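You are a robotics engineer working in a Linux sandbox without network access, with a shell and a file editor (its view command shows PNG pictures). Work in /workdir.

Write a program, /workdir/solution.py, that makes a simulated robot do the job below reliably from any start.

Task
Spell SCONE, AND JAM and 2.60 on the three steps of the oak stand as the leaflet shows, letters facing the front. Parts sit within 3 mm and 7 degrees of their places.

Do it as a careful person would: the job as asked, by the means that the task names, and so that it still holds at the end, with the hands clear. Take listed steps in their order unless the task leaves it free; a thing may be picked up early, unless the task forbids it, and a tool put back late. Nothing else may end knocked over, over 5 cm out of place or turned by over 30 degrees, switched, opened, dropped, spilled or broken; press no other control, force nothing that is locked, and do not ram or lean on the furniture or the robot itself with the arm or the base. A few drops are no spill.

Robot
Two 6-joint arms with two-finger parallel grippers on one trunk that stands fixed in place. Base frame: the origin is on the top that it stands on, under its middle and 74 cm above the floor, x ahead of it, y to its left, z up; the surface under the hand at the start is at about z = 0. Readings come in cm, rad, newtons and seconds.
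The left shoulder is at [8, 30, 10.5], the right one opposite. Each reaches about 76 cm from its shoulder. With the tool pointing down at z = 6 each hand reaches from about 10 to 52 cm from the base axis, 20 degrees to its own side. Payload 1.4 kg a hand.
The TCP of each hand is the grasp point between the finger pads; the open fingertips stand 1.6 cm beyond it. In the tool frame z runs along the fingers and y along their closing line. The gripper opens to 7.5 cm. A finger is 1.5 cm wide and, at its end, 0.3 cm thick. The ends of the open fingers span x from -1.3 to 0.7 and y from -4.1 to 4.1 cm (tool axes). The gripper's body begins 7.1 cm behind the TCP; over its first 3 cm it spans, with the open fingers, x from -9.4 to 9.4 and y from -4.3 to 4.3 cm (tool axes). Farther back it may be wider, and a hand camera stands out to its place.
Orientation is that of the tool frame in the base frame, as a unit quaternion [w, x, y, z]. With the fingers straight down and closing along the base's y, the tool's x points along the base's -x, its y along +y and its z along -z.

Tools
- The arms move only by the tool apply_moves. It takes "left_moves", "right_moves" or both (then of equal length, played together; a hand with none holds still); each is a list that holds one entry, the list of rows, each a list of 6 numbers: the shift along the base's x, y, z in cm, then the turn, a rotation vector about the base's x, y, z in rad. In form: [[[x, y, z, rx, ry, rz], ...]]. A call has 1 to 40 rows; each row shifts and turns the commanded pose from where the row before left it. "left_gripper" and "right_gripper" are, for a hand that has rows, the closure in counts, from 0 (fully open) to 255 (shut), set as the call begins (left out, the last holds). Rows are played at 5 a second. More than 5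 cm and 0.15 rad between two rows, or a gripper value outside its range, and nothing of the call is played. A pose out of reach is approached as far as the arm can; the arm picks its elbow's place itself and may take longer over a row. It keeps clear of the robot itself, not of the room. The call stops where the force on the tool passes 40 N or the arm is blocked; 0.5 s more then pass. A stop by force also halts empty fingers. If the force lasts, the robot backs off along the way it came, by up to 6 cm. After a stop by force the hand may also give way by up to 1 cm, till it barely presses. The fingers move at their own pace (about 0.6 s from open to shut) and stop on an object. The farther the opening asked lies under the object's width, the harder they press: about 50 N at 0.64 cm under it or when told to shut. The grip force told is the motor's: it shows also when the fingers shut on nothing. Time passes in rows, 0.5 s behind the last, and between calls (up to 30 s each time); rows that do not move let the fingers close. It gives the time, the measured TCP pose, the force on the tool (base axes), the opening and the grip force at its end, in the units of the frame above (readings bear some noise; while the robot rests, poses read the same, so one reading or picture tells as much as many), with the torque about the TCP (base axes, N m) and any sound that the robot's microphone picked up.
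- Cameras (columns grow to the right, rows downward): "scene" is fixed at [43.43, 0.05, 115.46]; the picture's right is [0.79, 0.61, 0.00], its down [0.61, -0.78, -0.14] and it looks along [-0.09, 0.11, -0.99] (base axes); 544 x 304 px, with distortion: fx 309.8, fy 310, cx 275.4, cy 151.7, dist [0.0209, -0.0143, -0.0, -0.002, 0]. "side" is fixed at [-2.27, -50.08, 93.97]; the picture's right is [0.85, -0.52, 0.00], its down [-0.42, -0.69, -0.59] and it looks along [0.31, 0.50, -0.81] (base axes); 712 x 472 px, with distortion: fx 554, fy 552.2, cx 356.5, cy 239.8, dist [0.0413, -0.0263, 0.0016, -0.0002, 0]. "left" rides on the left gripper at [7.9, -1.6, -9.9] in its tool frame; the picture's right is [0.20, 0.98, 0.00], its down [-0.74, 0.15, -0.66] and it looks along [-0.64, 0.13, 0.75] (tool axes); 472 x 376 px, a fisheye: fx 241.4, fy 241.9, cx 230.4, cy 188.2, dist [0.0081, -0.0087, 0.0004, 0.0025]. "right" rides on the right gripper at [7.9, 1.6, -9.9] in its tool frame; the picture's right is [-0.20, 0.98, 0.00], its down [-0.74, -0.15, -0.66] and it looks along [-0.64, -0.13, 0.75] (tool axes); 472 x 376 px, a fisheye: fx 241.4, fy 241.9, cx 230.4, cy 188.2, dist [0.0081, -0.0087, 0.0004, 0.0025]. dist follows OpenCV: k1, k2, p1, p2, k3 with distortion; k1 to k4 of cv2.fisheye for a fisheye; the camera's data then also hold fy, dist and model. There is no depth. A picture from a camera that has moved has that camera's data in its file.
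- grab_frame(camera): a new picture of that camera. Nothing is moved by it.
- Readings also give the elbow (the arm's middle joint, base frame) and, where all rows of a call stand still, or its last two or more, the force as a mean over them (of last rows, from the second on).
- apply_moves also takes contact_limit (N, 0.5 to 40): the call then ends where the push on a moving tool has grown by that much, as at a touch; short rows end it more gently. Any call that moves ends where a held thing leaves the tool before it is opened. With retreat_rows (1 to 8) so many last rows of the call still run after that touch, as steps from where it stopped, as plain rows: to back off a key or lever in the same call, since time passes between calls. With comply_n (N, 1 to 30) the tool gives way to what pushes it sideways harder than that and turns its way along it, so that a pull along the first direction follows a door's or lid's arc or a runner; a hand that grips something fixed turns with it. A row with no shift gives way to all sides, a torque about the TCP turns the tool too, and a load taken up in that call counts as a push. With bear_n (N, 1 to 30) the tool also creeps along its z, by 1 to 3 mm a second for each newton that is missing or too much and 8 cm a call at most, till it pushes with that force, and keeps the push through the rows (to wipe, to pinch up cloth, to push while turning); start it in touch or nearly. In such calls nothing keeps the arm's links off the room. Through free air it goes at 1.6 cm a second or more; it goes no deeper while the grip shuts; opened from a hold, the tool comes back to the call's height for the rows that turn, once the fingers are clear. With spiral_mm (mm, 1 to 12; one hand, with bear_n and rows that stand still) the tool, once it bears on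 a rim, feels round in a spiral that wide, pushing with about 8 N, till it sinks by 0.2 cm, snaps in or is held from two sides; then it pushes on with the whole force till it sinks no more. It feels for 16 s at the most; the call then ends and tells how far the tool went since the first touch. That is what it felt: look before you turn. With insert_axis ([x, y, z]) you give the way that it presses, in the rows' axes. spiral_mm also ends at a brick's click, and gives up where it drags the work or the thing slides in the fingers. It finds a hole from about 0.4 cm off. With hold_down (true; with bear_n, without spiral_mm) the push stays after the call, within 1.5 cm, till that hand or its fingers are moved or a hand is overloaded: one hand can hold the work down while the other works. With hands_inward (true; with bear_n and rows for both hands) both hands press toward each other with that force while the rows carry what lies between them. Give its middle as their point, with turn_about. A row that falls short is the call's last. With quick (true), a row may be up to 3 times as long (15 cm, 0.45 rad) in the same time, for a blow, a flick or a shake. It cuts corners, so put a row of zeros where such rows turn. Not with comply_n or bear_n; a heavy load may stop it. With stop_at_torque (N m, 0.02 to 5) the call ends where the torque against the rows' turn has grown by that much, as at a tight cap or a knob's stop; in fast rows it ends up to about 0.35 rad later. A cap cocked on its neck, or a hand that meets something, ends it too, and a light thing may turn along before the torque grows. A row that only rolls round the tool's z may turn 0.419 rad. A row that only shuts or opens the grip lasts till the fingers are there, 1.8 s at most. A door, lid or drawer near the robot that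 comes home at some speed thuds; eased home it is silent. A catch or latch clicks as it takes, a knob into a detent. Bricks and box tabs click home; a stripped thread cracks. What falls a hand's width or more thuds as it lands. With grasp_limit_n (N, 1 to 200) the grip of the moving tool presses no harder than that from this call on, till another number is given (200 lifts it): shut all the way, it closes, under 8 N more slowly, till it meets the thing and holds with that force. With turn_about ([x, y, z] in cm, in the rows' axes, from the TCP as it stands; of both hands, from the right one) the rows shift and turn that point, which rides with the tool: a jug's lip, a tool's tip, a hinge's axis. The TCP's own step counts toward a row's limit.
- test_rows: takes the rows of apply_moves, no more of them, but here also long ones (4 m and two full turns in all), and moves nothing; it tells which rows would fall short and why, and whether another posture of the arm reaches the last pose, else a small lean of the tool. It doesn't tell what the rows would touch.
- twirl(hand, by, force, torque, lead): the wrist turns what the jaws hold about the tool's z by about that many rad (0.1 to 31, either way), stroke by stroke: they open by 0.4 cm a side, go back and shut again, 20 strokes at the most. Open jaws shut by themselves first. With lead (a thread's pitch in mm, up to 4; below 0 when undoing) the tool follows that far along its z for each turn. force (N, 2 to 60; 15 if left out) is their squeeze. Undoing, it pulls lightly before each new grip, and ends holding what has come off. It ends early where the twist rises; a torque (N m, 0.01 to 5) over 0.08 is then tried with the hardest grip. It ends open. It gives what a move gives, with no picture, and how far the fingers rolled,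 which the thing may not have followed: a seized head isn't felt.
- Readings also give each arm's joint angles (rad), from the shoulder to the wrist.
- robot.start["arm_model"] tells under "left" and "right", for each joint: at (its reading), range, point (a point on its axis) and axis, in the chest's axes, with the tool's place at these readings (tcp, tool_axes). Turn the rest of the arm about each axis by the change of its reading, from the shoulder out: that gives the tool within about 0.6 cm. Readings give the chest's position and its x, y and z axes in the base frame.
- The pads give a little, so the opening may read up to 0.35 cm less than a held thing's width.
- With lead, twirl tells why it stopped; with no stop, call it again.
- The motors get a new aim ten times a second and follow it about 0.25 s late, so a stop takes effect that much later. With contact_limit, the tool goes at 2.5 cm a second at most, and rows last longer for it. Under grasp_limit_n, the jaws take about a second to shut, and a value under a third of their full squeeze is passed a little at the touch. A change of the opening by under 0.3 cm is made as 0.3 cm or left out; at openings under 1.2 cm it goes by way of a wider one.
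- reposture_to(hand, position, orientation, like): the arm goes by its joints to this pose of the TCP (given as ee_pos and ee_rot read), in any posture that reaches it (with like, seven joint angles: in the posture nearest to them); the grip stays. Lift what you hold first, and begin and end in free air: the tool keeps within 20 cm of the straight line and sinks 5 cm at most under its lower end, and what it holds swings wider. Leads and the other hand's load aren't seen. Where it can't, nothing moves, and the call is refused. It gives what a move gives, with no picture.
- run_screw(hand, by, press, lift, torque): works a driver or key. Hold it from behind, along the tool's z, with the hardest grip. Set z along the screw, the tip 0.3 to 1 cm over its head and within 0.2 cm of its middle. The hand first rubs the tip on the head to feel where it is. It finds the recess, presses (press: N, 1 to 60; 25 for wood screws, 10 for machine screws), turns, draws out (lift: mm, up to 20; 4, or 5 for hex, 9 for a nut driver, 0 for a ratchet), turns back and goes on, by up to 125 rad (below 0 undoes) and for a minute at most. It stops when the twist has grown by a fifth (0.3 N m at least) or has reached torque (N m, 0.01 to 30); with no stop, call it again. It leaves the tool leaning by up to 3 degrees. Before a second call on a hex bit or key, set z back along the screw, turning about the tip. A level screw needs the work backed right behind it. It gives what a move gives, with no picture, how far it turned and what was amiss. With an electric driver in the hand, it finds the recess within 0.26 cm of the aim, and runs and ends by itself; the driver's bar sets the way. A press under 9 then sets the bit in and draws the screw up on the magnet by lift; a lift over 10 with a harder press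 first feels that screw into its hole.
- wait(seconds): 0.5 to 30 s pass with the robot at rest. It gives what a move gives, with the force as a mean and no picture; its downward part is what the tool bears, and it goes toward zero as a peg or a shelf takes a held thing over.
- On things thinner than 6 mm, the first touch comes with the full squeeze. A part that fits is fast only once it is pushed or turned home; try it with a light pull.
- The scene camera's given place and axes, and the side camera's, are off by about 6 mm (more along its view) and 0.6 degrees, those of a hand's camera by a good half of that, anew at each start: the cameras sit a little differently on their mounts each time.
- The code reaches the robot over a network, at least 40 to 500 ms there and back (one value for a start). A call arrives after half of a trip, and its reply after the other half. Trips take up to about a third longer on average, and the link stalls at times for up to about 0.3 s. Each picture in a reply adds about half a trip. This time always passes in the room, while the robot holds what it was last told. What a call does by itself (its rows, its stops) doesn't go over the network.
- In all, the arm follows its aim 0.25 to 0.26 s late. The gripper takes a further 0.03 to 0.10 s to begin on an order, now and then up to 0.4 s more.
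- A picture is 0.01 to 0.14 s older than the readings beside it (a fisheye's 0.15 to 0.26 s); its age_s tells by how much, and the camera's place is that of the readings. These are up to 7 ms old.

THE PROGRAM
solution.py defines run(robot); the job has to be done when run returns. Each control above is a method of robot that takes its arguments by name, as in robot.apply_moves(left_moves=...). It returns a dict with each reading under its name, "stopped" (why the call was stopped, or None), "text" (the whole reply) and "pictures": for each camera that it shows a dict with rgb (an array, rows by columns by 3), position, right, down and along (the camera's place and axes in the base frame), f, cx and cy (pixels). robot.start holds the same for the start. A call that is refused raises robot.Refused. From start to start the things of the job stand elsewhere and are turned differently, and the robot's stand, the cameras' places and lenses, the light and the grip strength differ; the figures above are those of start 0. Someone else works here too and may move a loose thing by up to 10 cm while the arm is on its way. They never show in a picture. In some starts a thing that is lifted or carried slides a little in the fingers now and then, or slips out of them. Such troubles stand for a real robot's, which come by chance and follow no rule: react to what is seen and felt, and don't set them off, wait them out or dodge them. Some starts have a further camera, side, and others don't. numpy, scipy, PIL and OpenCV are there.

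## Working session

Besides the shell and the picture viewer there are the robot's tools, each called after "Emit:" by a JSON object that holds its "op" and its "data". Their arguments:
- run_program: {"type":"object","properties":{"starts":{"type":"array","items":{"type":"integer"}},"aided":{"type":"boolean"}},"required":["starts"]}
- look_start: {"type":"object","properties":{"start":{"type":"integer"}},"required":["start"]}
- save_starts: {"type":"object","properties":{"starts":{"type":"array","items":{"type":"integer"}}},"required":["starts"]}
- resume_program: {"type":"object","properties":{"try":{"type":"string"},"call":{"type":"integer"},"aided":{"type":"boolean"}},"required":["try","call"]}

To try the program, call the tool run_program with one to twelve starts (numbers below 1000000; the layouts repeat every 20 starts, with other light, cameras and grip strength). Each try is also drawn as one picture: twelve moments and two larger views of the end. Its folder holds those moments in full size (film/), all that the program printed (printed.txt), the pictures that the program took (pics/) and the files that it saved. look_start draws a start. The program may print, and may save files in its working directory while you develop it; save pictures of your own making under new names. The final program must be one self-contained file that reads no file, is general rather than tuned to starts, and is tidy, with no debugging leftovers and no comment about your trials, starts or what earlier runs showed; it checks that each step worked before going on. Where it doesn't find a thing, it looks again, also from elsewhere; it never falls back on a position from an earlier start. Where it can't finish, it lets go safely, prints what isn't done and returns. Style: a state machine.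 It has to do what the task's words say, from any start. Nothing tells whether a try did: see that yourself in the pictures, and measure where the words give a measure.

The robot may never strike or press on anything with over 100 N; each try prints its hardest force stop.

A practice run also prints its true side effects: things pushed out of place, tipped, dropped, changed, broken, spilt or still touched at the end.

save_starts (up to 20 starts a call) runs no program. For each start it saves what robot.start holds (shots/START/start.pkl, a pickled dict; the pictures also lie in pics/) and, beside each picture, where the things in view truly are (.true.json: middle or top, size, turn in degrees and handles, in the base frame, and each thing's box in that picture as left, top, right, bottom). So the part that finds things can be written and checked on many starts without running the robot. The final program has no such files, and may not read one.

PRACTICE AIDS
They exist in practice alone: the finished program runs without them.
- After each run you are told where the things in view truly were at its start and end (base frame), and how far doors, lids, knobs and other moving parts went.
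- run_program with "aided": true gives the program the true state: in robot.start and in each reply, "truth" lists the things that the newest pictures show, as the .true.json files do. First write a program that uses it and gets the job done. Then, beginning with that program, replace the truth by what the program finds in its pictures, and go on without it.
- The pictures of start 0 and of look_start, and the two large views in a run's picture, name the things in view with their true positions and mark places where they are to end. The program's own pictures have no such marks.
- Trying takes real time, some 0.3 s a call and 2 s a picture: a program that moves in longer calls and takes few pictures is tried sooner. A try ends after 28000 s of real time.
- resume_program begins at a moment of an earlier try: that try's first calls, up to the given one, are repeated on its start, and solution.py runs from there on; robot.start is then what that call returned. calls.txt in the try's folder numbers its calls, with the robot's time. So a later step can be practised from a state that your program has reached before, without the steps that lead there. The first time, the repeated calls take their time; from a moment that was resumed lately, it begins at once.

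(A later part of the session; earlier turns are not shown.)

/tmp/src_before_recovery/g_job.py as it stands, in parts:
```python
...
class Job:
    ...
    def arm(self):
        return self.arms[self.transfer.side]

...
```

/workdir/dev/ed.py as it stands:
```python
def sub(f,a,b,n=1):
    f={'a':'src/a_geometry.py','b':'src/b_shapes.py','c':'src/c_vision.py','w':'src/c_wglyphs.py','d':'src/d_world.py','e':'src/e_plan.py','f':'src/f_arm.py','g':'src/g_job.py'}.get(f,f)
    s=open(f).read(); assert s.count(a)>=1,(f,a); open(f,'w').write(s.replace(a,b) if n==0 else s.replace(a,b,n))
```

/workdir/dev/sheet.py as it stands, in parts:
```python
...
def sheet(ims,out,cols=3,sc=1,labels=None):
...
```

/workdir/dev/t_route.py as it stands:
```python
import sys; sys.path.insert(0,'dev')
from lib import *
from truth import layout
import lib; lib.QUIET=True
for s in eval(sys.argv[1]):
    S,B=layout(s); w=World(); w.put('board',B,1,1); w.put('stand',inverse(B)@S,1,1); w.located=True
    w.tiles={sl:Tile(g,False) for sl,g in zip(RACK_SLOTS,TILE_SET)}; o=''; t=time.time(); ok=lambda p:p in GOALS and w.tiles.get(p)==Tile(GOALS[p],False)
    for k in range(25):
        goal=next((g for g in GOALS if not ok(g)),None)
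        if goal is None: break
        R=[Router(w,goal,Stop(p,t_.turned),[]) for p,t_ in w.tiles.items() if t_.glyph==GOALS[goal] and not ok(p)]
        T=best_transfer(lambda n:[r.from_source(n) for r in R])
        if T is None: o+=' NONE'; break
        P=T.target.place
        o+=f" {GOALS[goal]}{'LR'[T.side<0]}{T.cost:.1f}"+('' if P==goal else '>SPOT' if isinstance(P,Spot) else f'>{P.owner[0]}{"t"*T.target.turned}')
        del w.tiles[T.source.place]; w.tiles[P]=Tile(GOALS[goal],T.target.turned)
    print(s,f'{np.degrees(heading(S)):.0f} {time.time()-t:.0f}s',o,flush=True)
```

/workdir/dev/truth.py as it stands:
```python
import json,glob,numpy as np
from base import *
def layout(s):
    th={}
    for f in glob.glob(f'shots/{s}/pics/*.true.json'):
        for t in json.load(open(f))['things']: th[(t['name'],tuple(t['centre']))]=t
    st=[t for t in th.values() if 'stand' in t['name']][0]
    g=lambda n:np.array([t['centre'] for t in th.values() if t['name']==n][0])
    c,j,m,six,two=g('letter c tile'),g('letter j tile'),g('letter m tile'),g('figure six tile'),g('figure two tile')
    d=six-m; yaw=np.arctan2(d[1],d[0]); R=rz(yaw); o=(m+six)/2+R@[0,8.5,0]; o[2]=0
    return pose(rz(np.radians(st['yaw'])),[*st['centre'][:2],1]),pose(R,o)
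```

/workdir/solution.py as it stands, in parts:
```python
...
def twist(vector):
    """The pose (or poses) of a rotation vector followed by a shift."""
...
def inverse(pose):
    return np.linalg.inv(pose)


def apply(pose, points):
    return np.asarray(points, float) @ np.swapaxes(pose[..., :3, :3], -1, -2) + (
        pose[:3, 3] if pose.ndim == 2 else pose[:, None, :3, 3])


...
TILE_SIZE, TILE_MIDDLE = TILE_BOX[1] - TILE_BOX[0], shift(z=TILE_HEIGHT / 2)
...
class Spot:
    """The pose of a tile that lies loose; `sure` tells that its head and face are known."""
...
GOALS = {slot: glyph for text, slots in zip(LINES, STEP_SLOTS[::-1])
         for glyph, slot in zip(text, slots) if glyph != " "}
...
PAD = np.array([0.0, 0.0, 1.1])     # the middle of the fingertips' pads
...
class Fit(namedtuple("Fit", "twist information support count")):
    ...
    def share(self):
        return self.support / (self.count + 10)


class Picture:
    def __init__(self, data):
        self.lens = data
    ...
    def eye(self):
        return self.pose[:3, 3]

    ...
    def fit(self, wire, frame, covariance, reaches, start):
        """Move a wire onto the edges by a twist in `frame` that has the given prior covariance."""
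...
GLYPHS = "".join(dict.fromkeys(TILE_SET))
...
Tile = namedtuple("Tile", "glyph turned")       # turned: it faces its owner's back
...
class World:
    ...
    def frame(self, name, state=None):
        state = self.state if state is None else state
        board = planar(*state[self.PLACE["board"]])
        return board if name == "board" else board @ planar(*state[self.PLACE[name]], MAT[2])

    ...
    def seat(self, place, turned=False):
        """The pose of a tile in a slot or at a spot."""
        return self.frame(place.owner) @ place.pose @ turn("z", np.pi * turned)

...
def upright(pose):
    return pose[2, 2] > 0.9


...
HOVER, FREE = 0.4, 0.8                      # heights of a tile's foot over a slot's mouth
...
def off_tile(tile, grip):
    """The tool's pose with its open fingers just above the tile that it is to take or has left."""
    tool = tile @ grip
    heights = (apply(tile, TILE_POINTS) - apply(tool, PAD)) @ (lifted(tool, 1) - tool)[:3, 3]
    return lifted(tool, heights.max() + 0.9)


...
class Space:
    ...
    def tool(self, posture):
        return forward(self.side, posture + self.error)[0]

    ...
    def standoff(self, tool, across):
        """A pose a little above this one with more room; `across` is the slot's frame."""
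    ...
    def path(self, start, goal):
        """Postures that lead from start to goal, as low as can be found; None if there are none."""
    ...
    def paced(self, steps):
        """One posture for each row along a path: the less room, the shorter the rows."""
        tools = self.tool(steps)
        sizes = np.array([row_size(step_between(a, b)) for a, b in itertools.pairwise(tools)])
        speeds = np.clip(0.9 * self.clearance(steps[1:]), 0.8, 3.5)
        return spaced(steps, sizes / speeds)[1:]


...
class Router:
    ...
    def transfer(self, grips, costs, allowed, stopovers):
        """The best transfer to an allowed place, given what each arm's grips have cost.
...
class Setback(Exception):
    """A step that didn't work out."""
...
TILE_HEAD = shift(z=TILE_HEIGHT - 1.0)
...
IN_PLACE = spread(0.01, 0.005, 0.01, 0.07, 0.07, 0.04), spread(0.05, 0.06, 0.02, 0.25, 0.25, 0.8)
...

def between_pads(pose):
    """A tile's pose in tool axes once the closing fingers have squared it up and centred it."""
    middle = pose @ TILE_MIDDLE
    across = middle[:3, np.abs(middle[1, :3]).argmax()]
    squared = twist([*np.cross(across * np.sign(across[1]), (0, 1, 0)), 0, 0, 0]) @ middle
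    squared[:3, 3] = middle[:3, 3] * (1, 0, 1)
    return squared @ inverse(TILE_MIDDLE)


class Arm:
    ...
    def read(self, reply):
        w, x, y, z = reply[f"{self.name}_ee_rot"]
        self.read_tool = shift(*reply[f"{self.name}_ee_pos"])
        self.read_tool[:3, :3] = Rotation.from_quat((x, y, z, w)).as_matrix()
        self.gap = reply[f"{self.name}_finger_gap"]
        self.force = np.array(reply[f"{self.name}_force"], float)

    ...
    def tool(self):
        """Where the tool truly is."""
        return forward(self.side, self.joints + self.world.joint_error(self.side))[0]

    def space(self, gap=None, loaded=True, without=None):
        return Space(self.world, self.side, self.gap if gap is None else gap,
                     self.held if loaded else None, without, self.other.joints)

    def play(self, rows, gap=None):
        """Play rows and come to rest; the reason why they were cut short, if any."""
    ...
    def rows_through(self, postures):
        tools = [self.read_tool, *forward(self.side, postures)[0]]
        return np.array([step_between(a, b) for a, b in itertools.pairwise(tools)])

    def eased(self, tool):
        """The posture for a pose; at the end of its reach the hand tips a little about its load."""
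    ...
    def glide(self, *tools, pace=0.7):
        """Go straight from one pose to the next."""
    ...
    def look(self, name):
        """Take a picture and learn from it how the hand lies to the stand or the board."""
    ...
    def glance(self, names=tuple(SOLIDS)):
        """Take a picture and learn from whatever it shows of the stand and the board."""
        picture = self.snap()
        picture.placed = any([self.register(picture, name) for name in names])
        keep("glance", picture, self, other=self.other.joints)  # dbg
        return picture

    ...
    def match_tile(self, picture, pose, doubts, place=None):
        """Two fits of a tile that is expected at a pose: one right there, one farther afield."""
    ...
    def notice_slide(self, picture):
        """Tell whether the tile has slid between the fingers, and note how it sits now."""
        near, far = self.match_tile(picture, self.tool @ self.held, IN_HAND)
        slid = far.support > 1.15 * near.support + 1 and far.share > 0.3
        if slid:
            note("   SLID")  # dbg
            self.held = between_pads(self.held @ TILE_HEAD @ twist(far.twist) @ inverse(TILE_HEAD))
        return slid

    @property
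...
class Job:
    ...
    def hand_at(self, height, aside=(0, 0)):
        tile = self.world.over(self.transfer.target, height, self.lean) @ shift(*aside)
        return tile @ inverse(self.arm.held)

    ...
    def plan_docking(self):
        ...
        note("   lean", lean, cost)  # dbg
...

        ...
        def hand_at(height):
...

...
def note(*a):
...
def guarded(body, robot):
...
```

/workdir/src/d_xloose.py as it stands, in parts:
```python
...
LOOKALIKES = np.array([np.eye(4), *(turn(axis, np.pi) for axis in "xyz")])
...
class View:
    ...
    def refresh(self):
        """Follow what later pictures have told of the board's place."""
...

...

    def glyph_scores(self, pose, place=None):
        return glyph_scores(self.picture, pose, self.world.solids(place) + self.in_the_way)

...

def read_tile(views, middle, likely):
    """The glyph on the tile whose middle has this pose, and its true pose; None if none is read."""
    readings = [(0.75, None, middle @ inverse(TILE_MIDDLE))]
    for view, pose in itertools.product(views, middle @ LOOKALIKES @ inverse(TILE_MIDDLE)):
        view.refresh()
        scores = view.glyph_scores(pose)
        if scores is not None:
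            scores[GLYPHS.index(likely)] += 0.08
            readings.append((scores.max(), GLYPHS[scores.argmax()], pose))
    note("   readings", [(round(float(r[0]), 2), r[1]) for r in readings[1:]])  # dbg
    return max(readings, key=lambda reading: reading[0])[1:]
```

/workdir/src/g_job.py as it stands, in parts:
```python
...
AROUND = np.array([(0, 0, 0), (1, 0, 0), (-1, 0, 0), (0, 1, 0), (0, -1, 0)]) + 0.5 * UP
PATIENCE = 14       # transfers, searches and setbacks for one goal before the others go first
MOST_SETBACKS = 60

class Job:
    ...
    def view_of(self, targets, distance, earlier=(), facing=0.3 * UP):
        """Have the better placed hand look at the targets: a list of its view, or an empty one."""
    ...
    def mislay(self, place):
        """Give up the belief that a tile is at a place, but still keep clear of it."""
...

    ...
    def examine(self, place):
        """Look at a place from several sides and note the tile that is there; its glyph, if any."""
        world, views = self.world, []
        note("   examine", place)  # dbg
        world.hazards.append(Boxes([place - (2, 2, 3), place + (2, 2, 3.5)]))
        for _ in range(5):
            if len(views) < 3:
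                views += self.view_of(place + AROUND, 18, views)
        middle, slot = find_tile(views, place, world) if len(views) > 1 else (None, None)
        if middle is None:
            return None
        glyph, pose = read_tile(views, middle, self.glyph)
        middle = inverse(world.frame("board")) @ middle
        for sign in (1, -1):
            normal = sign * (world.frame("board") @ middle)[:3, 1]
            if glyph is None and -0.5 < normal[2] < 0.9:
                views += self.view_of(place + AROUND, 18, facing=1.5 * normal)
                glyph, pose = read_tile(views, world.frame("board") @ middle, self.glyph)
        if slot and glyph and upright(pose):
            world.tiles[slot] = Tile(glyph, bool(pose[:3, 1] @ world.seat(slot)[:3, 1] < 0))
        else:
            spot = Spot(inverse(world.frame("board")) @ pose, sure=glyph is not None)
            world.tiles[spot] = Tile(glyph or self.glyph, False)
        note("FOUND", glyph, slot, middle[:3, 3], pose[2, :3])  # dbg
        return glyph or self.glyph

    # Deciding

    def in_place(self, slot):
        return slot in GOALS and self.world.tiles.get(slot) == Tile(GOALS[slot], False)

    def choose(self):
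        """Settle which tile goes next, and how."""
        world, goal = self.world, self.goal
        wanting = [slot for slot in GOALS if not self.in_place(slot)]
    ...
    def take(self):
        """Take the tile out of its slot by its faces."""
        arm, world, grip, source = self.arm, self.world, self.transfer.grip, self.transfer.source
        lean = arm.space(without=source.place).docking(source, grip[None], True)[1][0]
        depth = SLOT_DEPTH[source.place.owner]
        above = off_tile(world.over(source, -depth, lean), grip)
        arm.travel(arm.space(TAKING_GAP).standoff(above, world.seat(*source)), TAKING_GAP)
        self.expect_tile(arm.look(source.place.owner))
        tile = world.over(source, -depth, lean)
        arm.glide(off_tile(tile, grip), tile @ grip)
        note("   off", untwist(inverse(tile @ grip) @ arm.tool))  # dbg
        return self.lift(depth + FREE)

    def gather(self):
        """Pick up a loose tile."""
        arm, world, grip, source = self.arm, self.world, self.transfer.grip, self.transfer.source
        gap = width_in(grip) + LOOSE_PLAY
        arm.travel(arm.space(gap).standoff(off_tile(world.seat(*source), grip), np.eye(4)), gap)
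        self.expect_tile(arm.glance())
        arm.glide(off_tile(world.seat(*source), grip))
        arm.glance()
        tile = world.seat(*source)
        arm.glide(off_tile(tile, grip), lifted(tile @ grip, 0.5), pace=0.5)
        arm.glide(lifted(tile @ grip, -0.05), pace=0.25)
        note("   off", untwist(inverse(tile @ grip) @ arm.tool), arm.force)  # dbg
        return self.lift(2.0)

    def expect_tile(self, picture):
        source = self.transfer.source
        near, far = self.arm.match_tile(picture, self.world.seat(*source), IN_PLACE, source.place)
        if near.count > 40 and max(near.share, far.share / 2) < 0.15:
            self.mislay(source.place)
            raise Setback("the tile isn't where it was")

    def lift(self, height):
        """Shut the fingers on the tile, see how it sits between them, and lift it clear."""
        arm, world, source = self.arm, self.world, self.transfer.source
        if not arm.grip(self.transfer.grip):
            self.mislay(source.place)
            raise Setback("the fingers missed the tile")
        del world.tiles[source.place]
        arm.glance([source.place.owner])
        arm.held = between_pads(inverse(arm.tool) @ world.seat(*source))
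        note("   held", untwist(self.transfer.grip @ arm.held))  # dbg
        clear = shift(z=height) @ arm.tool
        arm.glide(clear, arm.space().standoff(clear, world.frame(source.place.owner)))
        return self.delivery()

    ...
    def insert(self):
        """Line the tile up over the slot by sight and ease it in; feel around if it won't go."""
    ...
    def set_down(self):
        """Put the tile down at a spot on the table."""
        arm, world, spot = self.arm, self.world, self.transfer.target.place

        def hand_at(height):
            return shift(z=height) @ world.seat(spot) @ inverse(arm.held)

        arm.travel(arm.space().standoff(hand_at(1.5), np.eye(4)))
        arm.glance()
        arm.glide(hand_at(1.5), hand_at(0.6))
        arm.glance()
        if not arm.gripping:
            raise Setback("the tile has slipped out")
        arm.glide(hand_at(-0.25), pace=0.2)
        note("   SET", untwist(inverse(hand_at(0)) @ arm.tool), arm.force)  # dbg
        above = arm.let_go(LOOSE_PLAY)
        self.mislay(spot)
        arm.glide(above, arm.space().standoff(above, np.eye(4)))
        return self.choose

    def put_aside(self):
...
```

```bash
cd /workdir; cat > /tmp/e2.py <<'EOF'
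import sys,re; sys.path.insert(0,'dev')
from ed import sub
X='src/d_xloose.py'
s=open(X).read(); i=s.index('def read_tile')
s=s[:i]+'''def read_tile(views, spot, world, likely):
    """The glyph on a loose tile and its true pose; if none is read, None and a face-down pose."""
    poses = world.seat(spot) @ TILE_MIDDLE @ LOOKALIKES @ inverse(TILE_MIDDLE)
    readings = [(0.75, None, poses[poses[:, 2, 1].argmax()])]
    for view, pose in itertools.product(views, poses):
        view.refresh()
        scores = view.glyph_scores(pose, spot)
        if scores is not None:
            scores[GLYPHS.index(likely)] += 0.08
            readings.append((scores.max(), GLYPHS[scores.argmax()], pose))
    note("   readings", [(round(float(r[0]), 2), r[1]) for r in readings[1:]])  # dbg
    return max(readings, key=lambda reading: reading[0])[1:]
'''
open(X,'w').write(s)
sub(X,'def glyph_scores(self, pose, place=None):','def glyph_scores(self, pose, place):')
G='src/g_job.py'
s=open(G).read(); i=s.index('        glyph, pose = read_tile(views, middle, self.glyph)\n'); j=s.index('    # Deciding')
s=s[:i]+'''        spot = Spot(inverse(world.frame("board")) @ middle @ inverse(TILE_MIDDLE), sure=False)
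        world.tiles[spot] = Tile(self.glyph, False)
        return self.identify(spot, views, slot)

    def identify(self, spot, views, slot=None):
        """Read a loose tile, looking at both its faces if need be, and note it anew; its glyph."""
        world = self.world
        glyph, pose = read_tile(views, spot, world, self.glyph)
        for normal in (-pose[:3, 1], pose[:3, 1]):
            if glyph is None and -0.5 < normal[2] < 0.9:
                before = (pose @ TILE_MIDDLE)[:3, 3] + 1.5 * normal
                views += self.view_of(before + AROUND, 17, facing=1.5 * normal)
                glyph, pose = read_tile(views, spot, world, self.glyph)
        del world.tiles[spot]
        if slot and glyph and upright(pose):
            world.tiles[slot] = Tile(glyph, bool(pose[:3, 1] @ world.seat(slot)[:3, 1] < 0))
        else:
            spot = Spot(inverse(world.frame("board")) @ pose, sure=glyph is not None)
            world.tiles[spot] = Tile(glyph or self.glyph, False)
        note("FOUND", glyph, slot, (spot.pose @ TILE_MIDDLE)[:3, 3], pose[2, :3])  # dbg
        return glyph or self.glyph

'''+s[j:]
i=s.index('    def expect_tile'); j=s.index('    def lift(')
s=s[:i]+'''    def expect_tile(self, picture, place):
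        """See that a tile is at its place, and follow a loose one that has shifted a little."""
        tile, loose = self.world.seat(place), isinstance(place, Spot)
        near, far = self.arm.match_tile(picture, tile, on_level(tile) if loose else IN_PLACE, place)
        if near.count > 40 and max(near.share, far.share / 2) < 0.15:
            self.mislay(place)
            raise Setback("the tile isn't where it was")
        if loose and far.beats(near):
            note("   SHIFTED")  # dbg
            place.pose = nudged(place.pose, far)

'''+s[j:]
open(G,'w').write(s)
sub('g','self.expect_tile(arm.look(source.place.owner))','self.expect_tile(arm.look(source.place.owner), source.place)')
sub('g','''        self.expect_tile(arm.glance())
        arm.glide(off_tile(world.seat(*source), grip))
        arm.glance()
''','''        self.expect_tile(arm.glance(), source.place)
        arm.glide(off_tile(world.seat(*source), grip))
        self.expect_tile(arm.glance(), source.place)
''')
sub('g','''        return self.lift(2.0)
''','''        if np.linalg.norm(apply(arm.tool, PAD) - apply(tile @ grip, PAD)) > 0.6:
            raise Setback("the fingers can't get round the tile")
        return self.lift(2.0)
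''')
sub('g','''        arm, world, spot = self.arm, self.world, self.transfer.target.place
''','''        arm, world = self.arm, self.world
        spot = Spot(self.transfer.target.place.pose, self.transfer.source.place.sure)
''')
sub('g','''        self.mislay(spot)
        arm.glide(above, arm.space().standoff(above, np.eye(4)))
        return self.choose
''','''        world.tiles[spot] = Tile(self.glyph, False)
        arm.glide(above, arm.space().standoff(above, np.eye(4)))
        self.expect_tile(arm.glance(), spot)
        if not spot.sure:
            self.identify(spot, [])
        return self.choose
''')
sub('c','''        return self.support / (self.count + 10)
''','''        return self.support / (self.count + 10)

    def beats(self, other):
        return self.share > 0.3 and self.support > 1.15 * other.support + 1
''')
sub('f','''        slid = far.support > 1.15 * near.support + 1 and far.share > 0.3
        if slid:
            note("   SLID")  # dbg
            self.held = between_pads(self.held @ TILE_HEAD @ twist(far.twist) @ inverse(TILE_HEAD))
        return slid
''','''        if far.beats(near):
            note("   SLID")  # dbg
            self.held = between_pads(nudged(self.held, far))
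        return far.beats(near)
''')
sub('f','''def between_pads(pose):''','''def on_level(pose):
    """The like for a loose tile at this pose, which may have slid along what it lies on."""
    up, none = np.outer(pose[2, :3], pose[2, :3]), np.zeros((3, 3))
    sliding = np.block([[0.08 ** 2 * up, none], [none, 0.3 ** 2 * (np.eye(3) - up)]])
    return IN_PLACE[0], IN_PLACE[0] + sliding


def nudged(pose, fit):
    return pose @ TILE_HEAD @ twist(fit.twist) @ inverse(TILE_HEAD)


def between_pads(pose):''')
sub('g','PATIENCE = 14 ','PATIENCE = 12 '); sub('g','MOST_SETBACKS = 60','MOST_SETBACKS = 36')
EOF
python3 /tmp/e2.py; dev/build.sh; python3 dev/undef.py solution.py; export OMP_NUM_THREADS=1 OPENBLAS_NUM_THREADS=1; (timeout 500 python3 dev/t_route.py "range(0,20,2)" > /tmp/r0.txt &  timeout 500 python3 dev/t_route.py "range(1,20,2)" > /tmp/r1.txt; wait); cat /tmp/r0.txt /tmp/r1.txt | sort -n
```

```text
undefined set()
unused ['truth']
attrs? {'information', '_replace'}
0 -171 1s  SR0.8 CL3.3 OR0.6 NR2.1 EL2.2 AL0.5 NL0.4 DL0.3 JL0.2 AL0.1 ML0.1 2R0.0 6R0.0 0R0.0
1 -90 1s  SR1.1 CL0.7 OR0.8 NL1.0 EL1.1 AL0.0 NL0.0 DL0.0 JL0.1 AL0.2 ML0.4 2R0.0 6R0.0 0R0.0
2 -91 1s  SR1.7 CL0.6 OR0.8 NL0.8 EL1.0 AL0.0 NL0.0 DL0.0 JL0.1 AL0.2 ML0.6 2R0.0 6R0.0 0R0.0
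3 -20 2s  SR1.5 CL0.6 OR1.0 NL0.8 EL1.0 AL0.0 NL0.5 DL0.0 JL0.1 AL0.2 ML0.4 2R0.0 6R0.0 0R0.0
4 -91 1s  SR2.1 CL0.8 OR1.0 NL0.8 EL0.8 AL0.0 NL0.0 DL0.0 JL0.1 AL0.1 ML1.0 2R0.0 6R0.0 0R0.0
5 -175 1s  SR2.7 CL0.8 OR1.0 NL0.6 EL0.5 AL0.2 NL0.1 DL0.1 JL0.0 AL0.0 ML0.0 2R0.5 6R0.3 0R0.2
6 -54 8s  SR3.9 CL0.6 OR5.8>s OL0.8 NL0.8 EL1.6 AL0.0 NL0.1 DL0.0 JL0.1 AL0.4 ML5.1>st MR0.1 2R0.0 6R0.0 0R0.0
7 -164 7s  SR1.0 CL5.8>s CR0.8 OR0.6 NR1.9 EL5.6>s ER0.6 AL0.4 NL0.3 DL0.3 JL0.2 AL0.1 ML0.1 2R0.0 6R0.0 0R0.0
8 100 4s  SR2.1 CL1.0 OR2.4 NL1.4 EL0.8 AL0.5 NL5.7>bt NL0.2 DL0.2 JL0.0 AL0.0 ML0.0 2R0.3 6R0.4 0R0.6
9 -90 7s  SR5.4>s SL0.4 CL0.7 OR1.0 NL0.5 EL0.6 AL0.0 NL0.0 DL0.2 JL0.1 AL0.0 ML5.0>b ML0.0 2R0.1 6R0.0 0R0.0
10 -177 1s  SR1.6 CL0.8 OR1.0 NL0.6 EL0.6 AL0.2 NL0.1 DL0.1 JL0.0 AL0.0 ML0.0 2R0.3 6R0.2 0R0.1
11 -91 1s  SR2.6 CL0.7 OR1.0 NL0.7 EL0.8 AL0.0 NL0.0 DL0.0 JL0.1 AL0.1 ML1.5 2R0.0 6R0.0 0R0.0
12 -81 1s  SR1.7 CL0.6 OR0.8 NL0.8 EL1.0 AL0.0 NL0.0 DL0.0 JL0.4 AL0.1 ML0.4 2R0.0 6R0.0 0R0.0
13 -90 1s  SR1.1 CL0.7 OR0.8 NL1.0 EL1.1 AL0.0 NL0.0 DL0.0 JL0.1 AL0.2 ML0.4 2R0.0 6R0.0 0R0.0
14 -56 4s  SR2.8 CL0.5 OR5.6>s OL0.6 NL0.8 EL1.0 AL0.0 NL0.7 DL0.0 JL0.3 AL0.2 ML1.0 2R0.0 6R0.0 0R0.0
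15 -90 1s  SR0.9 CL0.8 OR0.7 NR0.8 EL2.1 AL0.0 NL0.0 DL0.1 JL0.2 AL0.4 ML0.8 2R0.0 6R0.1 0R0.0
16 -91 1s  SR2.1 CL0.7 OR0.9 NL0.8 EL0.8 AL0.0 NL0.0 DL0.0 JL0.1 AL0.1 ML1.0 2R0.0 6R0.0 0R0.0
17 -168 3s  SR6.1>s SL1.1 CL1.5 OR0.8 NR0.8 EL0.7 AL0.2 NL0.2 DL0.1 JL0.1 AL0.0 ML0.0 2R0.3 6R0.5 0R0.0
18 -92 1s  SR1.0 CL0.7 OR0.8 NL0.8 EL1.0 AL0.0 NL0.0 DL0.0 JL0.1 AL0.2 ML0.6 2R0.0 6R0.0 0R0.0
19 -90 1s  SR1.1 CL0.8 OR0.8 NL0.9 EL1.0 AL0.0 NL0.0 DL0.0 JL0.1 AL0.2 ML0.4 2R0.0 6R0.0 0R0.0
```

```bash
cd /workdir; cat dev/t_rescue.py; cat > dev/final.sh <<'EOF'
#!/bin/bash
# the final, self-contained program: the sources without their development lines
cd /workdir; cat src/*.py | grep -v '# dbg$' > solution.py
python3 - <<'PY'
import re,ast
s=open('/workdir/solution.py').read()
s=re.sub(r'\n*\n(# -{20,} )',r'\n\n\n\1',s)
open('/workdir/solution.py','w').write(s); ast.parse(s)
print(len(s.splitlines()),'lines; long:',sum(len(l)>100 for l in s.splitlines()))
PY
python3 dev/undef.py solution.py
EOF
chmod +x dev/final.sh; dev/final.sh; tail -5 solution.py
```

```text
import sys; sys.path.insert(0,'dev')
from t_loose import *
res={**pickle.load(open('/tmp/loose0.pkl','rb')),**pickle.load(open('/tmp/loose1.pkl','rb'))}
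def kind(p): a=np.abs(p[2,:3]); return 'EFU'[a.argmax()]+('' if a.max()>.999 else '~')
def story(w,goal,src):
    o=''
    for k in range(6):
        t=time.time(); R=Router(w,goal,src,[]); T=best_transfer(lambda n:[R.from_source(n)])
        if T is None: return o+' NONE'
        tool=w.seat(*src)@T.grip; tool2=w.seat(*T.target)@T.grip; p=T.target.place
        o+=f" {'LR'[T.side<0]}{width_in(T.grip):.1f} {np.degrees(np.arccos(min(1,-tool[2,2]))):.0f}>{np.degrees(np.arccos(min(1,-tool2[2,2]))):.0f} c{T.cost:.1f} "+('GOAL' if p==goal else 'slot' if isinstance(p,Slot) else f'{kind(p.pose)}{p.pose[0,3]:.0f}')+f'({time.time()-t:.0f}s) |'
        w.tiles[p]=w.tiles.pop(src.place); src=T.target
        if isinstance(p,Slot): return o
    return o+' LOOP'
if __name__=='__main__':
  for k,(r,c,ds) in enumerate(cases()):
    if k%2!=int(sys.argv[1]) or (r,c) not in res: continue
    p,w=restore(ds[-1]); w.put('board',layout(r)[1],1,1); pose=res[r,c][0]@inverse(TILE_MIDDLE)
    sp=Spot(inverse(w.frame('board'))@pose); goal=list(GOALS)[c-1]; w.tiles[sp]=Tile(GOALS[goal],False)
    print(r,c,kind(pose),(sp.pose@TILE_MIDDLE)[:3,3].round(),story(w,goal,Stop(sp,False)),flush=True)
1955 lines; long: 31
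undefined set()
unused ['force', 'lens']
attrs? {'information', '_replace'}
        return None


def run(robot):
    Job(robot).run()
```

```bash
cd /workdir; export OMP_NUM_THREADS=1 OPENBLAS_NUM_THREADS=1; ls /tmp/loose*.pkl; (timeout 550 python3 dev/t_rescue.py 0 > /tmp/r0.txt 2>&1 &  timeout 550 python3 dev/t_rescue.py 1 > /tmp/r1.txt 2>&1; wait); cat /tmp/r0.txt /tmp/r1.txt | sort | cut -c1-200
```

```text
/tmp/loose0.pkl
/tmp/loose1.pkl
40 1 F [ 3. 10.  8.]  L5.6 50>40 c13.7 E-49(17s) | L0.8 50>40 c6.9 slot(2s) |
40 10 F [-17.   3.   1.]  L5.6 50>40 c12.7 E-49(21s) | L0.8 40>50 c5.9 slot(2s) |
40 12 F [18.  4.  1.]  R3.2 40>40 c20.2 F45(19s) | R5.6 50>40 c12.7 E49(20s) | R0.8 50>40 c5.9 slot(2s) |
40 13 F [27.  4.  3.]  R3.2 10>10 c18.9 F45(20s) | R5.6 50>40 c12.7 E49(21s) | R0.8 40>50 c5.8 slot(3s) |
40 14 F~ [-5. -6.  3.]  L3.2 18>10 c18.8 F-45(20s) | L5.6 50>40 c12.7 E-49(20s) | L0.8 40>50 c5.7 slot(2s) |
40 2 F [-16.   6.   1.]  L3.2 10>10 c20.4 F-15(18s) | R5.6 50>40 c13.3 E49(19s) | R0.8 50>40 c6.6 slot(2s) |
40 8 U~ [-26.   5.   4.]  L0.8 7>20 c2.0 GOAL(0s) |
40 9 U [ 0. -5.  6.]  R0.8 5>5 c0.0 GOAL(0s) |
41 2 F [-6. -5.  8.]  R5.6 50>40 c13.7 E49(18s) | R0.8 50>40 c8.5 slot(2s) |
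41 3 E [18. -1.  3.]  R5.6 0>0 c11.6 E50(17s) | R0.8 40>50 c6.6 slot(2s) |
41 5 E [ 1. -1.  9.]  R5.6 50>50 c13.8 E45(17s) | R0.8 40>50 c6.4 slot(2s) |
41 7 U [-17.  -7.   4.]  L0.8 20>20 c0.5 GOAL(0s) |
41 8 F~ [-29.   5.   2.]  L3.2 13>0 c18.8 F-45(18s) | L5.6 50>40 c12.7 E-49(19s) | L0.8 40>50 c5.8 slot(2s) |
41 9 U [-19.  -3.   4.]  L0.8 15>15 c0.2 GOAL(0s) |
46 10 E [-17.  12.   3.]  L0.8 40>50 c6.2 slot(2s) |
46 11 F [-20. -12.   1.]  L5.6 30>30 c20.1 F-50(20s) | L5.6 50>40 c12.7 E-46(20s) | L5.6 0>0 c5.8 E-46(19s) | L0.8 40>50 c0.8 GOAL(0s) |
46 12 F [21. -5.  1.]  R5.6 50>40 c13.7 E50(18s) | R0.8 50>40 c6.1 slot(2s) |
46 13 F~ [ 10. -10.   3.]  L3.2 9>20 c18.8 F-45(18s) | L5.6 50>40 c12.7 E-49(18s) | L0.8 40>50 c5.7 slot(2s) |
46 14 U [28. -2.  4.]  R0.8 5>5 c0.0 GOAL(0s) |
46 3 U~ [ -1. -12.   6.]  L0.8 9>5 c5.6 slot(4s) |
46 8 F [-18. -21.   0.]  L5.6 10>10 c19.7 F-45(19s) | L5.6 50>40 c12.7 E-49(19s) | L0.8 40>50 c5.7 slot(2s) |
46 9 F [ 6. -6.  4.]  L5.6 40>50 c13.5 E-50(19s) | L0.8 40>50 c5.9 slot(2s) |
52 1 F [30. 18.  0.]  R3.2 10>10 c20.9 F45(15s) | R5.6 50>40 c13.9 E49(17s) | R0.8 50>40 c9.2 slot(2s) |
52 10 E [19. -3.  3.]  R0.8 40>50 c6.9 slot(2s) |
52 12 F [  0. -20.   0.]  L3.2 10>10 c19.7 F15(19s) | L5.6 50>40 c12.7 E-49(18s) | L0.8 40>50 c5.7 slot(2s) |
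52 13 U [16. -6.  4.]  R0.8 20>20 c0.6 GOAL(0s) |
52 5 F~ [-28.  -2.   2.]  L3.2 26>10 c20.0 F-15(18s) | R5.6 50>40 c13.6 E49(19s) | R0.8 50>40 c7.4 slot(2s) |
52 7 F [-18. -12.   1.]  L3.2 10>10 c19.8 F-45(18s) | L5.6 50>40 c12.7 E-49(19s) | L0.8 40>50 c5.8 slot(2s) |
```

```bash
cd /workdir; cat > dev/x_drop3.py <<'EOF'


class DropJob(Job):
    dropped = ()

    def carry(self):
        arm = self.arm
        if self.goal not in self.dropped:
            self.dropped += (self.goal,)
            self.plan_docking()
            space = arm.space(); steps = space.path(arm.joints, arm.eased(space.standoff(self.hand_at(FREE), self.world.seat(*self.transfer.target))))
            rows = arm.rows_through(space.paced(steps)); k = RNG.integers(1, len(rows) - 1)
            if not arm.play(rows[:k]): arm.play(rows[k:k + 2], gap=1.6)
            note("LOST (test)", self.glyph, arm.tool[:3, 3])
            raise Setback("test drop")
        return super().carry()


def run(robot):
    global RNG, MOST_SETBACKS
    RNG = np.random.default_rng(int(abs(robot.start["left_ee_pos"][0]) * 1000 + robot.start["pictures"]["left"]["f"] * 100))
    slots = list(GOALS)
    for k in RNG.permutation(len(slots))[3:]: del GOALS[slots[k]]
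    MOST_SETBACKS = 10
    print(list(GOALS.values()))
    guarded(lambda r: DropJob(r).run(), robot)
EOF
dev/final.sh; grep -c "dbg\|note(" solution.py
```

```text
1955 lines; long: 31
undefined set()
unused ['force', 'lens']
attrs? {'information', '_replace'}
0
```

Emit:
{"op": "run_program", "data": {"starts": [104,107], "aided": false}}

```text
start 104: the program ran to its end; ended at 493 s after 238 calls; force stops 0; side effects: none; picture: runs/017_start104/film.png
truly, at the start (base frame, cm): oak letter stand middle [33.2, 4.9, 10.8], turned -91.0 degrees; letter a tile middle [45.0, 39.8, 3.8], turned -91.0 degrees; letter a tile middle [44.9, 33.6, 3.8], turned -91.0 degrees; letter c tile middle [44.7, 27.4, 3.8], turned -91.0 degrees; letter d tile middle [36.5, 40.0, 3.8], turned -91.0 degrees; letter e tile middle [36.4, 33.8, 3.8], turned -91.0 degrees; letter j tile middle [36.2, 27.6, 3.8], turned -91.0 degrees; letter m tile middle [28.0, 40.2, 3.8], turned -91.0 degrees; letter n tile middle [27.9, 34.0, 3.8], turned -91.0 degrees; letter n tile middle [27.7, 27.8, 3.8], turned -91.0 degrees; letter o tile middle [43.6, -18.2, 3.8], turned -91.0 degrees; letter s tile middle [43.3, -30.6, 3.8], turned -91.0 degrees; figure nought tile middle [34.9, -24.2, 3.8], turned -91.0 degrees; figure two tile middle [34.8, -30.4, 3.8], turned -91.0 degrees; figure six tile middle [26.3, -30.2, 3.8], turned -91.0 degrees; letter r tile middle [43.4, -24.4, 3.8], turned -91.0 degrees
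truly, at the end (base frame, cm): oak letter stand middle [33.2, 4.9, 10.8], turned -91.0 degrees; letter a tile middle [33.0, 16.3, 8.8], turned -92.0 degrees; letter a tile middle [32.5, -2.8, 8.8], turned -91.0 degrees; letter c tile middle [38.0, 8.5, 12.6], turned -91.0 degrees; letter d tile middle [32.7, 8.6, 8.8], turned -91.0 degrees; letter e tile middle [37.7, -2.8, 12.6], turned -91.0 degrees; letter j tile middle [32.5, 1.1, 8.8], turned -91.0 degrees; letter m tile middle [32.4, -6.6, 8.8], turned -91.0 degrees; letter n tile middle [37.8, 1.0, 12.6], turned -91.0 degrees; letter n tile middle [32.9, 12.5, 8.8], turned -91.0 degrees; letter o tile middle [37.9, 4.7, 12.6], turned -91.0 degrees; letter s tile middle [38.1, 12.3, 12.6], turned -91.0 degrees; figure nought tile middle [27.3, 1.2, 5.0], turned -91.0 degrees; figure two tile middle [27.5, 8.8, 5.0], turned -91.0 degrees; figure six tile middle [27.4, 5.0, 5.0], turned -91.0 degrees; figure five tile middle [26.5, -24.0, 3.8], turned -91.0 degrees

start 107: the program ran to its end; ended at 48 s after 24 calls; force stops 0; side effects: none; picture: runs/017_start107/film.png
truly, at the start (base frame, cm): oak letter stand middle [34.9, -2.8, 10.8], turned -164.0 degrees; letter a tile middle [45.0, 35.2, 3.8], turned -90.0 degrees; letter a tile middle [45.0, 29.0, 3.8], turned -90.0 degrees; letter c tile middle [45.0, 22.8, 3.8], turned -90.0 degrees; letter d tile middle [36.5, 35.2, 3.8], turned -90.0 degrees; letter e tile middle [36.5, 29.0, 3.8], turned -90.0 degrees; letter j tile middle [36.5, 22.8, 3.8], turned -90.0 degrees; letter m tile middle [28.0, 35.2, 3.8], turned -90.0 degrees; letter n tile middle [28.0, 29.0, 3.8], turned -90.0 degrees; letter n tile middle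 [28.0, 22.8, 3.8], turned -90.0 degrees; letter o tile middle [45.0, -22.8, 3.8], turned -90.0 degrees; letter s tile middle [45.0, -35.2, 3.8], turned -90.0 degrees; figure nought tile middle [36.5, -29.0, 3.8], turned -90.0 degrees; figure two tile middle [36.5, -35.2, 3.8], turned -90.0 degrees; figure six tile middle [28.0, -35.2, 3.8], turned -90.0 degrees; letter r tile middle [45.0, -29.0, 3.8], turned -90.0 degrees
truly, at the end (base frame, cm): oak letter stand middle [34.9, -2.8, 10.8], turned -164.0 degrees; letter a tile middle [45.0, 35.2, 3.8], turned -90.0 degrees; letter a tile middle [45.0, 29.0, 3.8], turned -90.0 degrees; letter c tile middle [45.0, 22.8, 3.8], turned -90.0 degrees; letter d tile middle [36.5, 35.2, 3.8], turned -90.0 degrees; letter e tile middle [36.5, 29.0, 3.8], turned -90.0 degrees; letter j tile middle [36.5, 22.8, 3.8], turned -90.0 degrees; letter m tile middle [28.0, 35.2, 3.8], turned -90.0 degrees; letter n tile middle [28.0, 29.0, 3.8], turned -90.0 degrees; letter n tile middle [28.0, 22.8, 3.8], turned -90.0 degrees; letter o tile middle [45.0, -22.8, 3.8], turned -90.0 degrees; letter s tile middle [45.0, -35.2, 3.8], turned -90.0 degrees; figure nought tile middle [36.5, -29.0, 3.8], turned -90.0 degrees; figure two tile middle [36.5, -35.2, 3.8], turned -90.0 degrees; figure six tile middle [28.0, -35.2, 3.8], turned -90.0 degrees; figure five tile middle [28.0, -29.0, 3.8], turned -90.0 degrees
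Setback in locate: the stand and the board can't be found
Setback in locate: the stand and the board can't be found
Setback in locate: the stand and the board can't be found
Not done: the S of the top step isn't in its place.
Not done: the C of the top step isn't in its place.
Not done: the O of the top step isn't in its place.
Not done: the N of the top step isn't in its place.
Not done: the E of the top step isn't in its place.
Not done: the A of the middle step isn't in its place.
Not done: the N of the middle step isn't in its place.
Not done: the D of the middle step isn't in its place.
Not done: the J of the middle step isn't in its place.
Not done: the A of the middle step isn't in its place.
Not done: the M of the middle step isn't in its place.
Not done: the 2 of the bottom step isn't in its place.
Not done: the 6 of the bottom step isn't in its place.
Not done: the 0 of the bottom step isn't in its place.
```

```bash
cd /workdir; ls runs/017_start107/pics | head -30; cat runs/017_start107/calls.txt | tr '\n' ';'; cat dev/t_coarse.py; cat dev/sheet.py
```

```text
000_left.json
000_left.png
000_right.json
000_right.png
000_scene.json
000_scene.png
000_side.json
000_side.png
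001_scene.json
001_scene.png
002_side.json
002_side.png
009_scene.json
009_scene.png
010_side.json
010_side.png
011_scene.json
011_scene.png
012_side.json
012_side.png
018_scene.json
018_scene.png
019_side.json
019_side.png
020_scene.json
020_scene.png
021_side.json
021_side.png
027_scene.json
027_scene.png
1 0.3 s grab_frame;2 2.7 s grab_frame;3 7.5 s apply_moves;4 10.6 s apply_moves;5 13.4 s apply_moves;6 16.5 s apply_moves;7 16.8 s grab_frame;8 19.0 s grab_frame;9 21.1 s grab_frame;10 23.3 s grab_frame;11 26.7 s apply_moves;12 28.1 s apply_moves;13 29.6 s apply_moves;14 30.9 s apply_moves;15 31.2 s grab_frame;16 33.3 s grab_frame;17 35.4 s grab_frame;18 37.5 s grab_frame;19 41.0 s apply_moves;20 42.4 s apply_moves;21 43.9 s apply_moves;22 45.2 s apply_moves;23 45.5 s grab_frame;24 47.7 s grab_frame;import sys,time,pickle; sys.path.insert(0,'dev')
from truth import layout
exec(''.join(open(f'src/{f}.py').read() for f in ['a_geometry','b_shapes','c_vision']))
for s in eval(sys.argv[1]):
    st=pickle.load(open(f'shots/{s}/start.pkl','rb')); S,B=layout(s%20); o=f'{s:2d}'; t=time.time()
    for cam in sys.argv[2].split(','):
        pic=Picture(st['pictures'][cam]); oth=[]
        for name,T in (('stand',S),('board',B)):
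            P,sh=locate(pic,name,oth); e=untwist(inverse(T)@P); oth=[Boxes(STAND_BOXES,P)]
            d=np.hypot(e[3],e[4]); o+=f' | {name[0]} {d:.1f} {np.degrees(e[2]):5.1f} {sh:.2f}'+('!!' if d>2.5 or abs(e[2])>.06 else '  ')
    print(o,f'{time.time()-t:.0f}s',flush=True)
import sys,pickle,cv2,numpy as np
def sheet(ims,out,cols=3,sc=1,labels=None):
    ims=[cv2.resize(i,None,fx=sc,fy=sc,interpolation=cv2.INTER_CUBIC) if sc!=1 else i.copy() for i in ims]
    h=max(i.shape[0] for i in ims); w=max(i.shape[1] for i in ims)
    S=np.zeros((h*((len(ims)+cols-1)//cols),w*cols,3),np.uint8)
    for k,i in enumerate(ims):
        i=np.ascontiguousarray(i)
        if labels: cv2.putText(i,str(labels[k]),(4,16),0,.55,(255,255,0),1 if len(str(labels[k]))>6 else 2)
        S[k//cols*h:k//cols*h+i.shape[0],k%cols*w:k%cols*w+i.shape[1]]=i
    cv2.imwrite(out,S[...,::-1])
if __name__=='__main__':
    L=pickle.load(open(sys.argv[1]+'/log.pkl','rb')); idx=eval(sys.argv[2])
    sheet([L[i]['pic']['rgb'] for i in idx],'v/a.png',int(sys.argv[3]),float(sys.argv[4]),[f"{i} {L[i]['tag']}" for i in idx])
```

Emit:
{"op": "save_starts", "data": {"starts": [107,60,61,62,63,64,65,66,67,68,69,70,71,72,73,74,75,76,77,78]}}

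```text
shots/107: start.pkl, pics/000_scene.true.json, pics/000_right.true.json, pics/000_left.true.json, pics/000_side.true.json
shots/60: start.pkl, pics/000_scene.true.json, pics/000_right.true.json, pics/000_left.true.json, pics/000_side.true.json
shots/61: start.pkl, pics/000_scene.true.json, pics/000_right.true.json, pics/000_left.true.json, pics/000_side.true.json
shots/62: start.pkl, pics/000_scene.true.json, pics/000_right.true.json, pics/000_left.true.json, pics/000_side.true.json
shots/63: start.pkl, pics/000_scene.true.json, pics/000_right.true.json, pics/000_left.true.json, pics/000_side.true.json
shots/64: start.pkl, pics/000_scene.true.json, pics/000_right.true.json, pics/000_left.true.json, pics/000_side.true.json
shots/65: start.pkl, pics/000_scene.true.json, pics/000_right.true.json, pics/000_left.true.json, pics/000_side.true.json
shots/66: start.pkl, pics/000_scene.true.json, pics/000_right.true.json, pics/000_left.true.json, pics/000_side.true.json
shots/67: start.pkl, pics/000_scene.true.json, pics/000_right.true.json, pics/000_left.true.json, pics/000_side.true.json
shots/68: start.pkl, pics/000_scene.true.json, pics/000_right.true.json, pics/000_left.true.json, pics/000_side.true.json
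shots/69: start.pkl, pics/000_scene.true.json, pics/000_right.true.json, pics/000_left.true.json, pics/000_side.true.json
shots/70: start.pkl, pics/000_scene.true.json, pics/000_right.true.json, pics/000_left.true.json, pics/000_side.true.json
shots/71: start.pkl, pics/000_scene.true.json, pics/000_right.true.json, pics/000_left.true.json, pics/000_side.true.json
shots/72: start.pkl, pics/000_scene.true.json, pics/000_right.true.json, pics/000_left.true.json, pics/000_side.true.json
shots/73: start.pkl, pics/000_scene.true.json, pics/000_right.true.json, pics/000_left.true.json, pics/000_side.true.json
shots/74: start.pkl, pics/000_scene.true.json, pics/000_right.true.json, pics/000_left.true.json, pics/000_side.true.json
shots/75: start.pkl, pics/000_scene.true.json, pics/000_right.true.json, pics/000_left.true.json, pics/000_side.true.json
shots/76: start.pkl, pics/000_scene.true.json, pics/000_right.true.json, pics/000_left.true.json, pics/000_side.true.json
shots/77: start.pkl, pics/000_scene.true.json, pics/000_right.true.json, pics/000_left.true.json, pics/000_side.true.json
shots/78: start.pkl, pics/000_scene.true.json, pics/000_right.true.json, pics/000_left.true.json, pics/000_side.true.json
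```

```bash
cd /workdir; export OMP_NUM_THREADS=1 OPENBLAS_NUM_THREADS=1; python3 - <<'EOF'
import sys; sys.path.insert(0,'dev')
from sheet import sheet
import cv2
R='runs/017_start107/pics/'
sheet([cv2.imread(R+f)[...,::-1] for f in ('001_scene.png','002_side.png','009_scene.png','010_side.png')],'v/a.png',2,1.2)
EOF
(python3 dev/t_coarse.py "[107]+list(range(60,69))" scene,side > /tmp/r0.txt & python3 dev/t_coarse.py "range(69,79)" scene,side > /tmp/r1.txt; wait); cat /tmp/r0.txt /tmp/r1.txt
```

```text
107 | s 21.3 -144.8 0.26!! | b 0.8   0.3 0.74   | s 19.6 -157.7 0.29!! | b 0.8  -0.4 0.67   4s
60 | s 0.5   0.4 0.79   | b 0.5   0.4 0.73   | s 31.5  41.2 0.21!! | b 0.5   0.3 0.63   4s
61 | s 0.3   0.2 0.66   | b 0.3   0.1 0.62   | s 8.0   0.0 0.52!! | b 0.4   0.1 0.61   4s
62 | s 1.1   0.3 0.77   | b 1.1   0.0 0.51   | s 3.6   0.5 0.59!! | b 1.6   0.1 0.50   4s
63 | s 0.5   0.1 0.70   | b 0.4   0.0 0.66   | s 7.3 141.2 0.13!! | b 0.5   0.0 0.65   4s
64 | s 4.4  -1.0 0.52!! | b 0.5  -0.6 0.69   | s 13.4   0.7 0.26!! | b 0.7  -0.2 0.63   4s
65 | s 0.8   0.2 0.79   | b 0.7  -0.2 0.60   | s 15.2  85.9 0.21!! | b 0.7   0.2 0.62   4s
66 | s 1.7  -1.3 0.66   | b 1.7  -0.9 0.64   | s 10.6 180.0 0.24!! | b 1.2   0.4 0.71   4s
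67 | s 1.8  -0.7 0.62   | b 1.9  -0.6 0.66   | s 0.6   0.5 0.76   | b 0.8   0.2 0.53   5s
68 | s 0.6   0.2 0.71   | b 0.6  -0.1 0.54   | s 1.9 142.0 0.38!! | b 28.6  23.4 0.13!! 4s
69 | s 3.0   0.0 0.78!! | b 2.9  -0.1 0.66!! | s 1.7   0.1 0.70   | b 1.7   0.3 0.45   4s
70 | s 0.5  -0.1 0.81   | b 0.4   0.2 0.68   | s 4.1 -129.7 0.16!! | b 0.5   0.0 0.67   4s
71 | s 0.4   0.1 0.63   | b 0.3   0.1 0.62   | s 0.7  -0.1 0.53   | b 0.5  -0.1 0.74   5s
72 | s 1.3   0.6 0.65   | b 1.4   0.3 0.63   | s 11.8  -9.4 0.24!! | b 0.5   0.0 0.63   4s
73 | s 1.2  -0.1 0.78   | b 1.1  -0.2 0.56   | s 0.3  -0.0 0.78   | b 0.1  -0.0 0.69   4s
74 | s 0.8  -0.5 0.80   | b 0.7  -0.6 0.62   | s 0.8  -0.2 0.49   | b 1.1  -0.4 0.69   4s
75 | s 0.2  -0.3 0.64   | b 0.2  -0.2 0.61   | s 0.4   0.3 0.54   | b 0.2   0.0 0.75   4s
76 | s 0.7   0.1 0.62   | b 0.6   0.6 0.63   | s 0.2  -0.3 0.53   | b 0.1   0.1 0.70   4s
77 | s 0.3  -0.7 0.71   | b 0.3  -0.6 0.61   | s 9.3 -64.3 0.21!! | b 1.1   0.1 0.68   4s
78 | s 1.2  -0.6 0.67   | b 1.3  -0.2 0.60   | s 0.3  -0.8 0.78   | b 1.4  -0.4 0.61   4s
```

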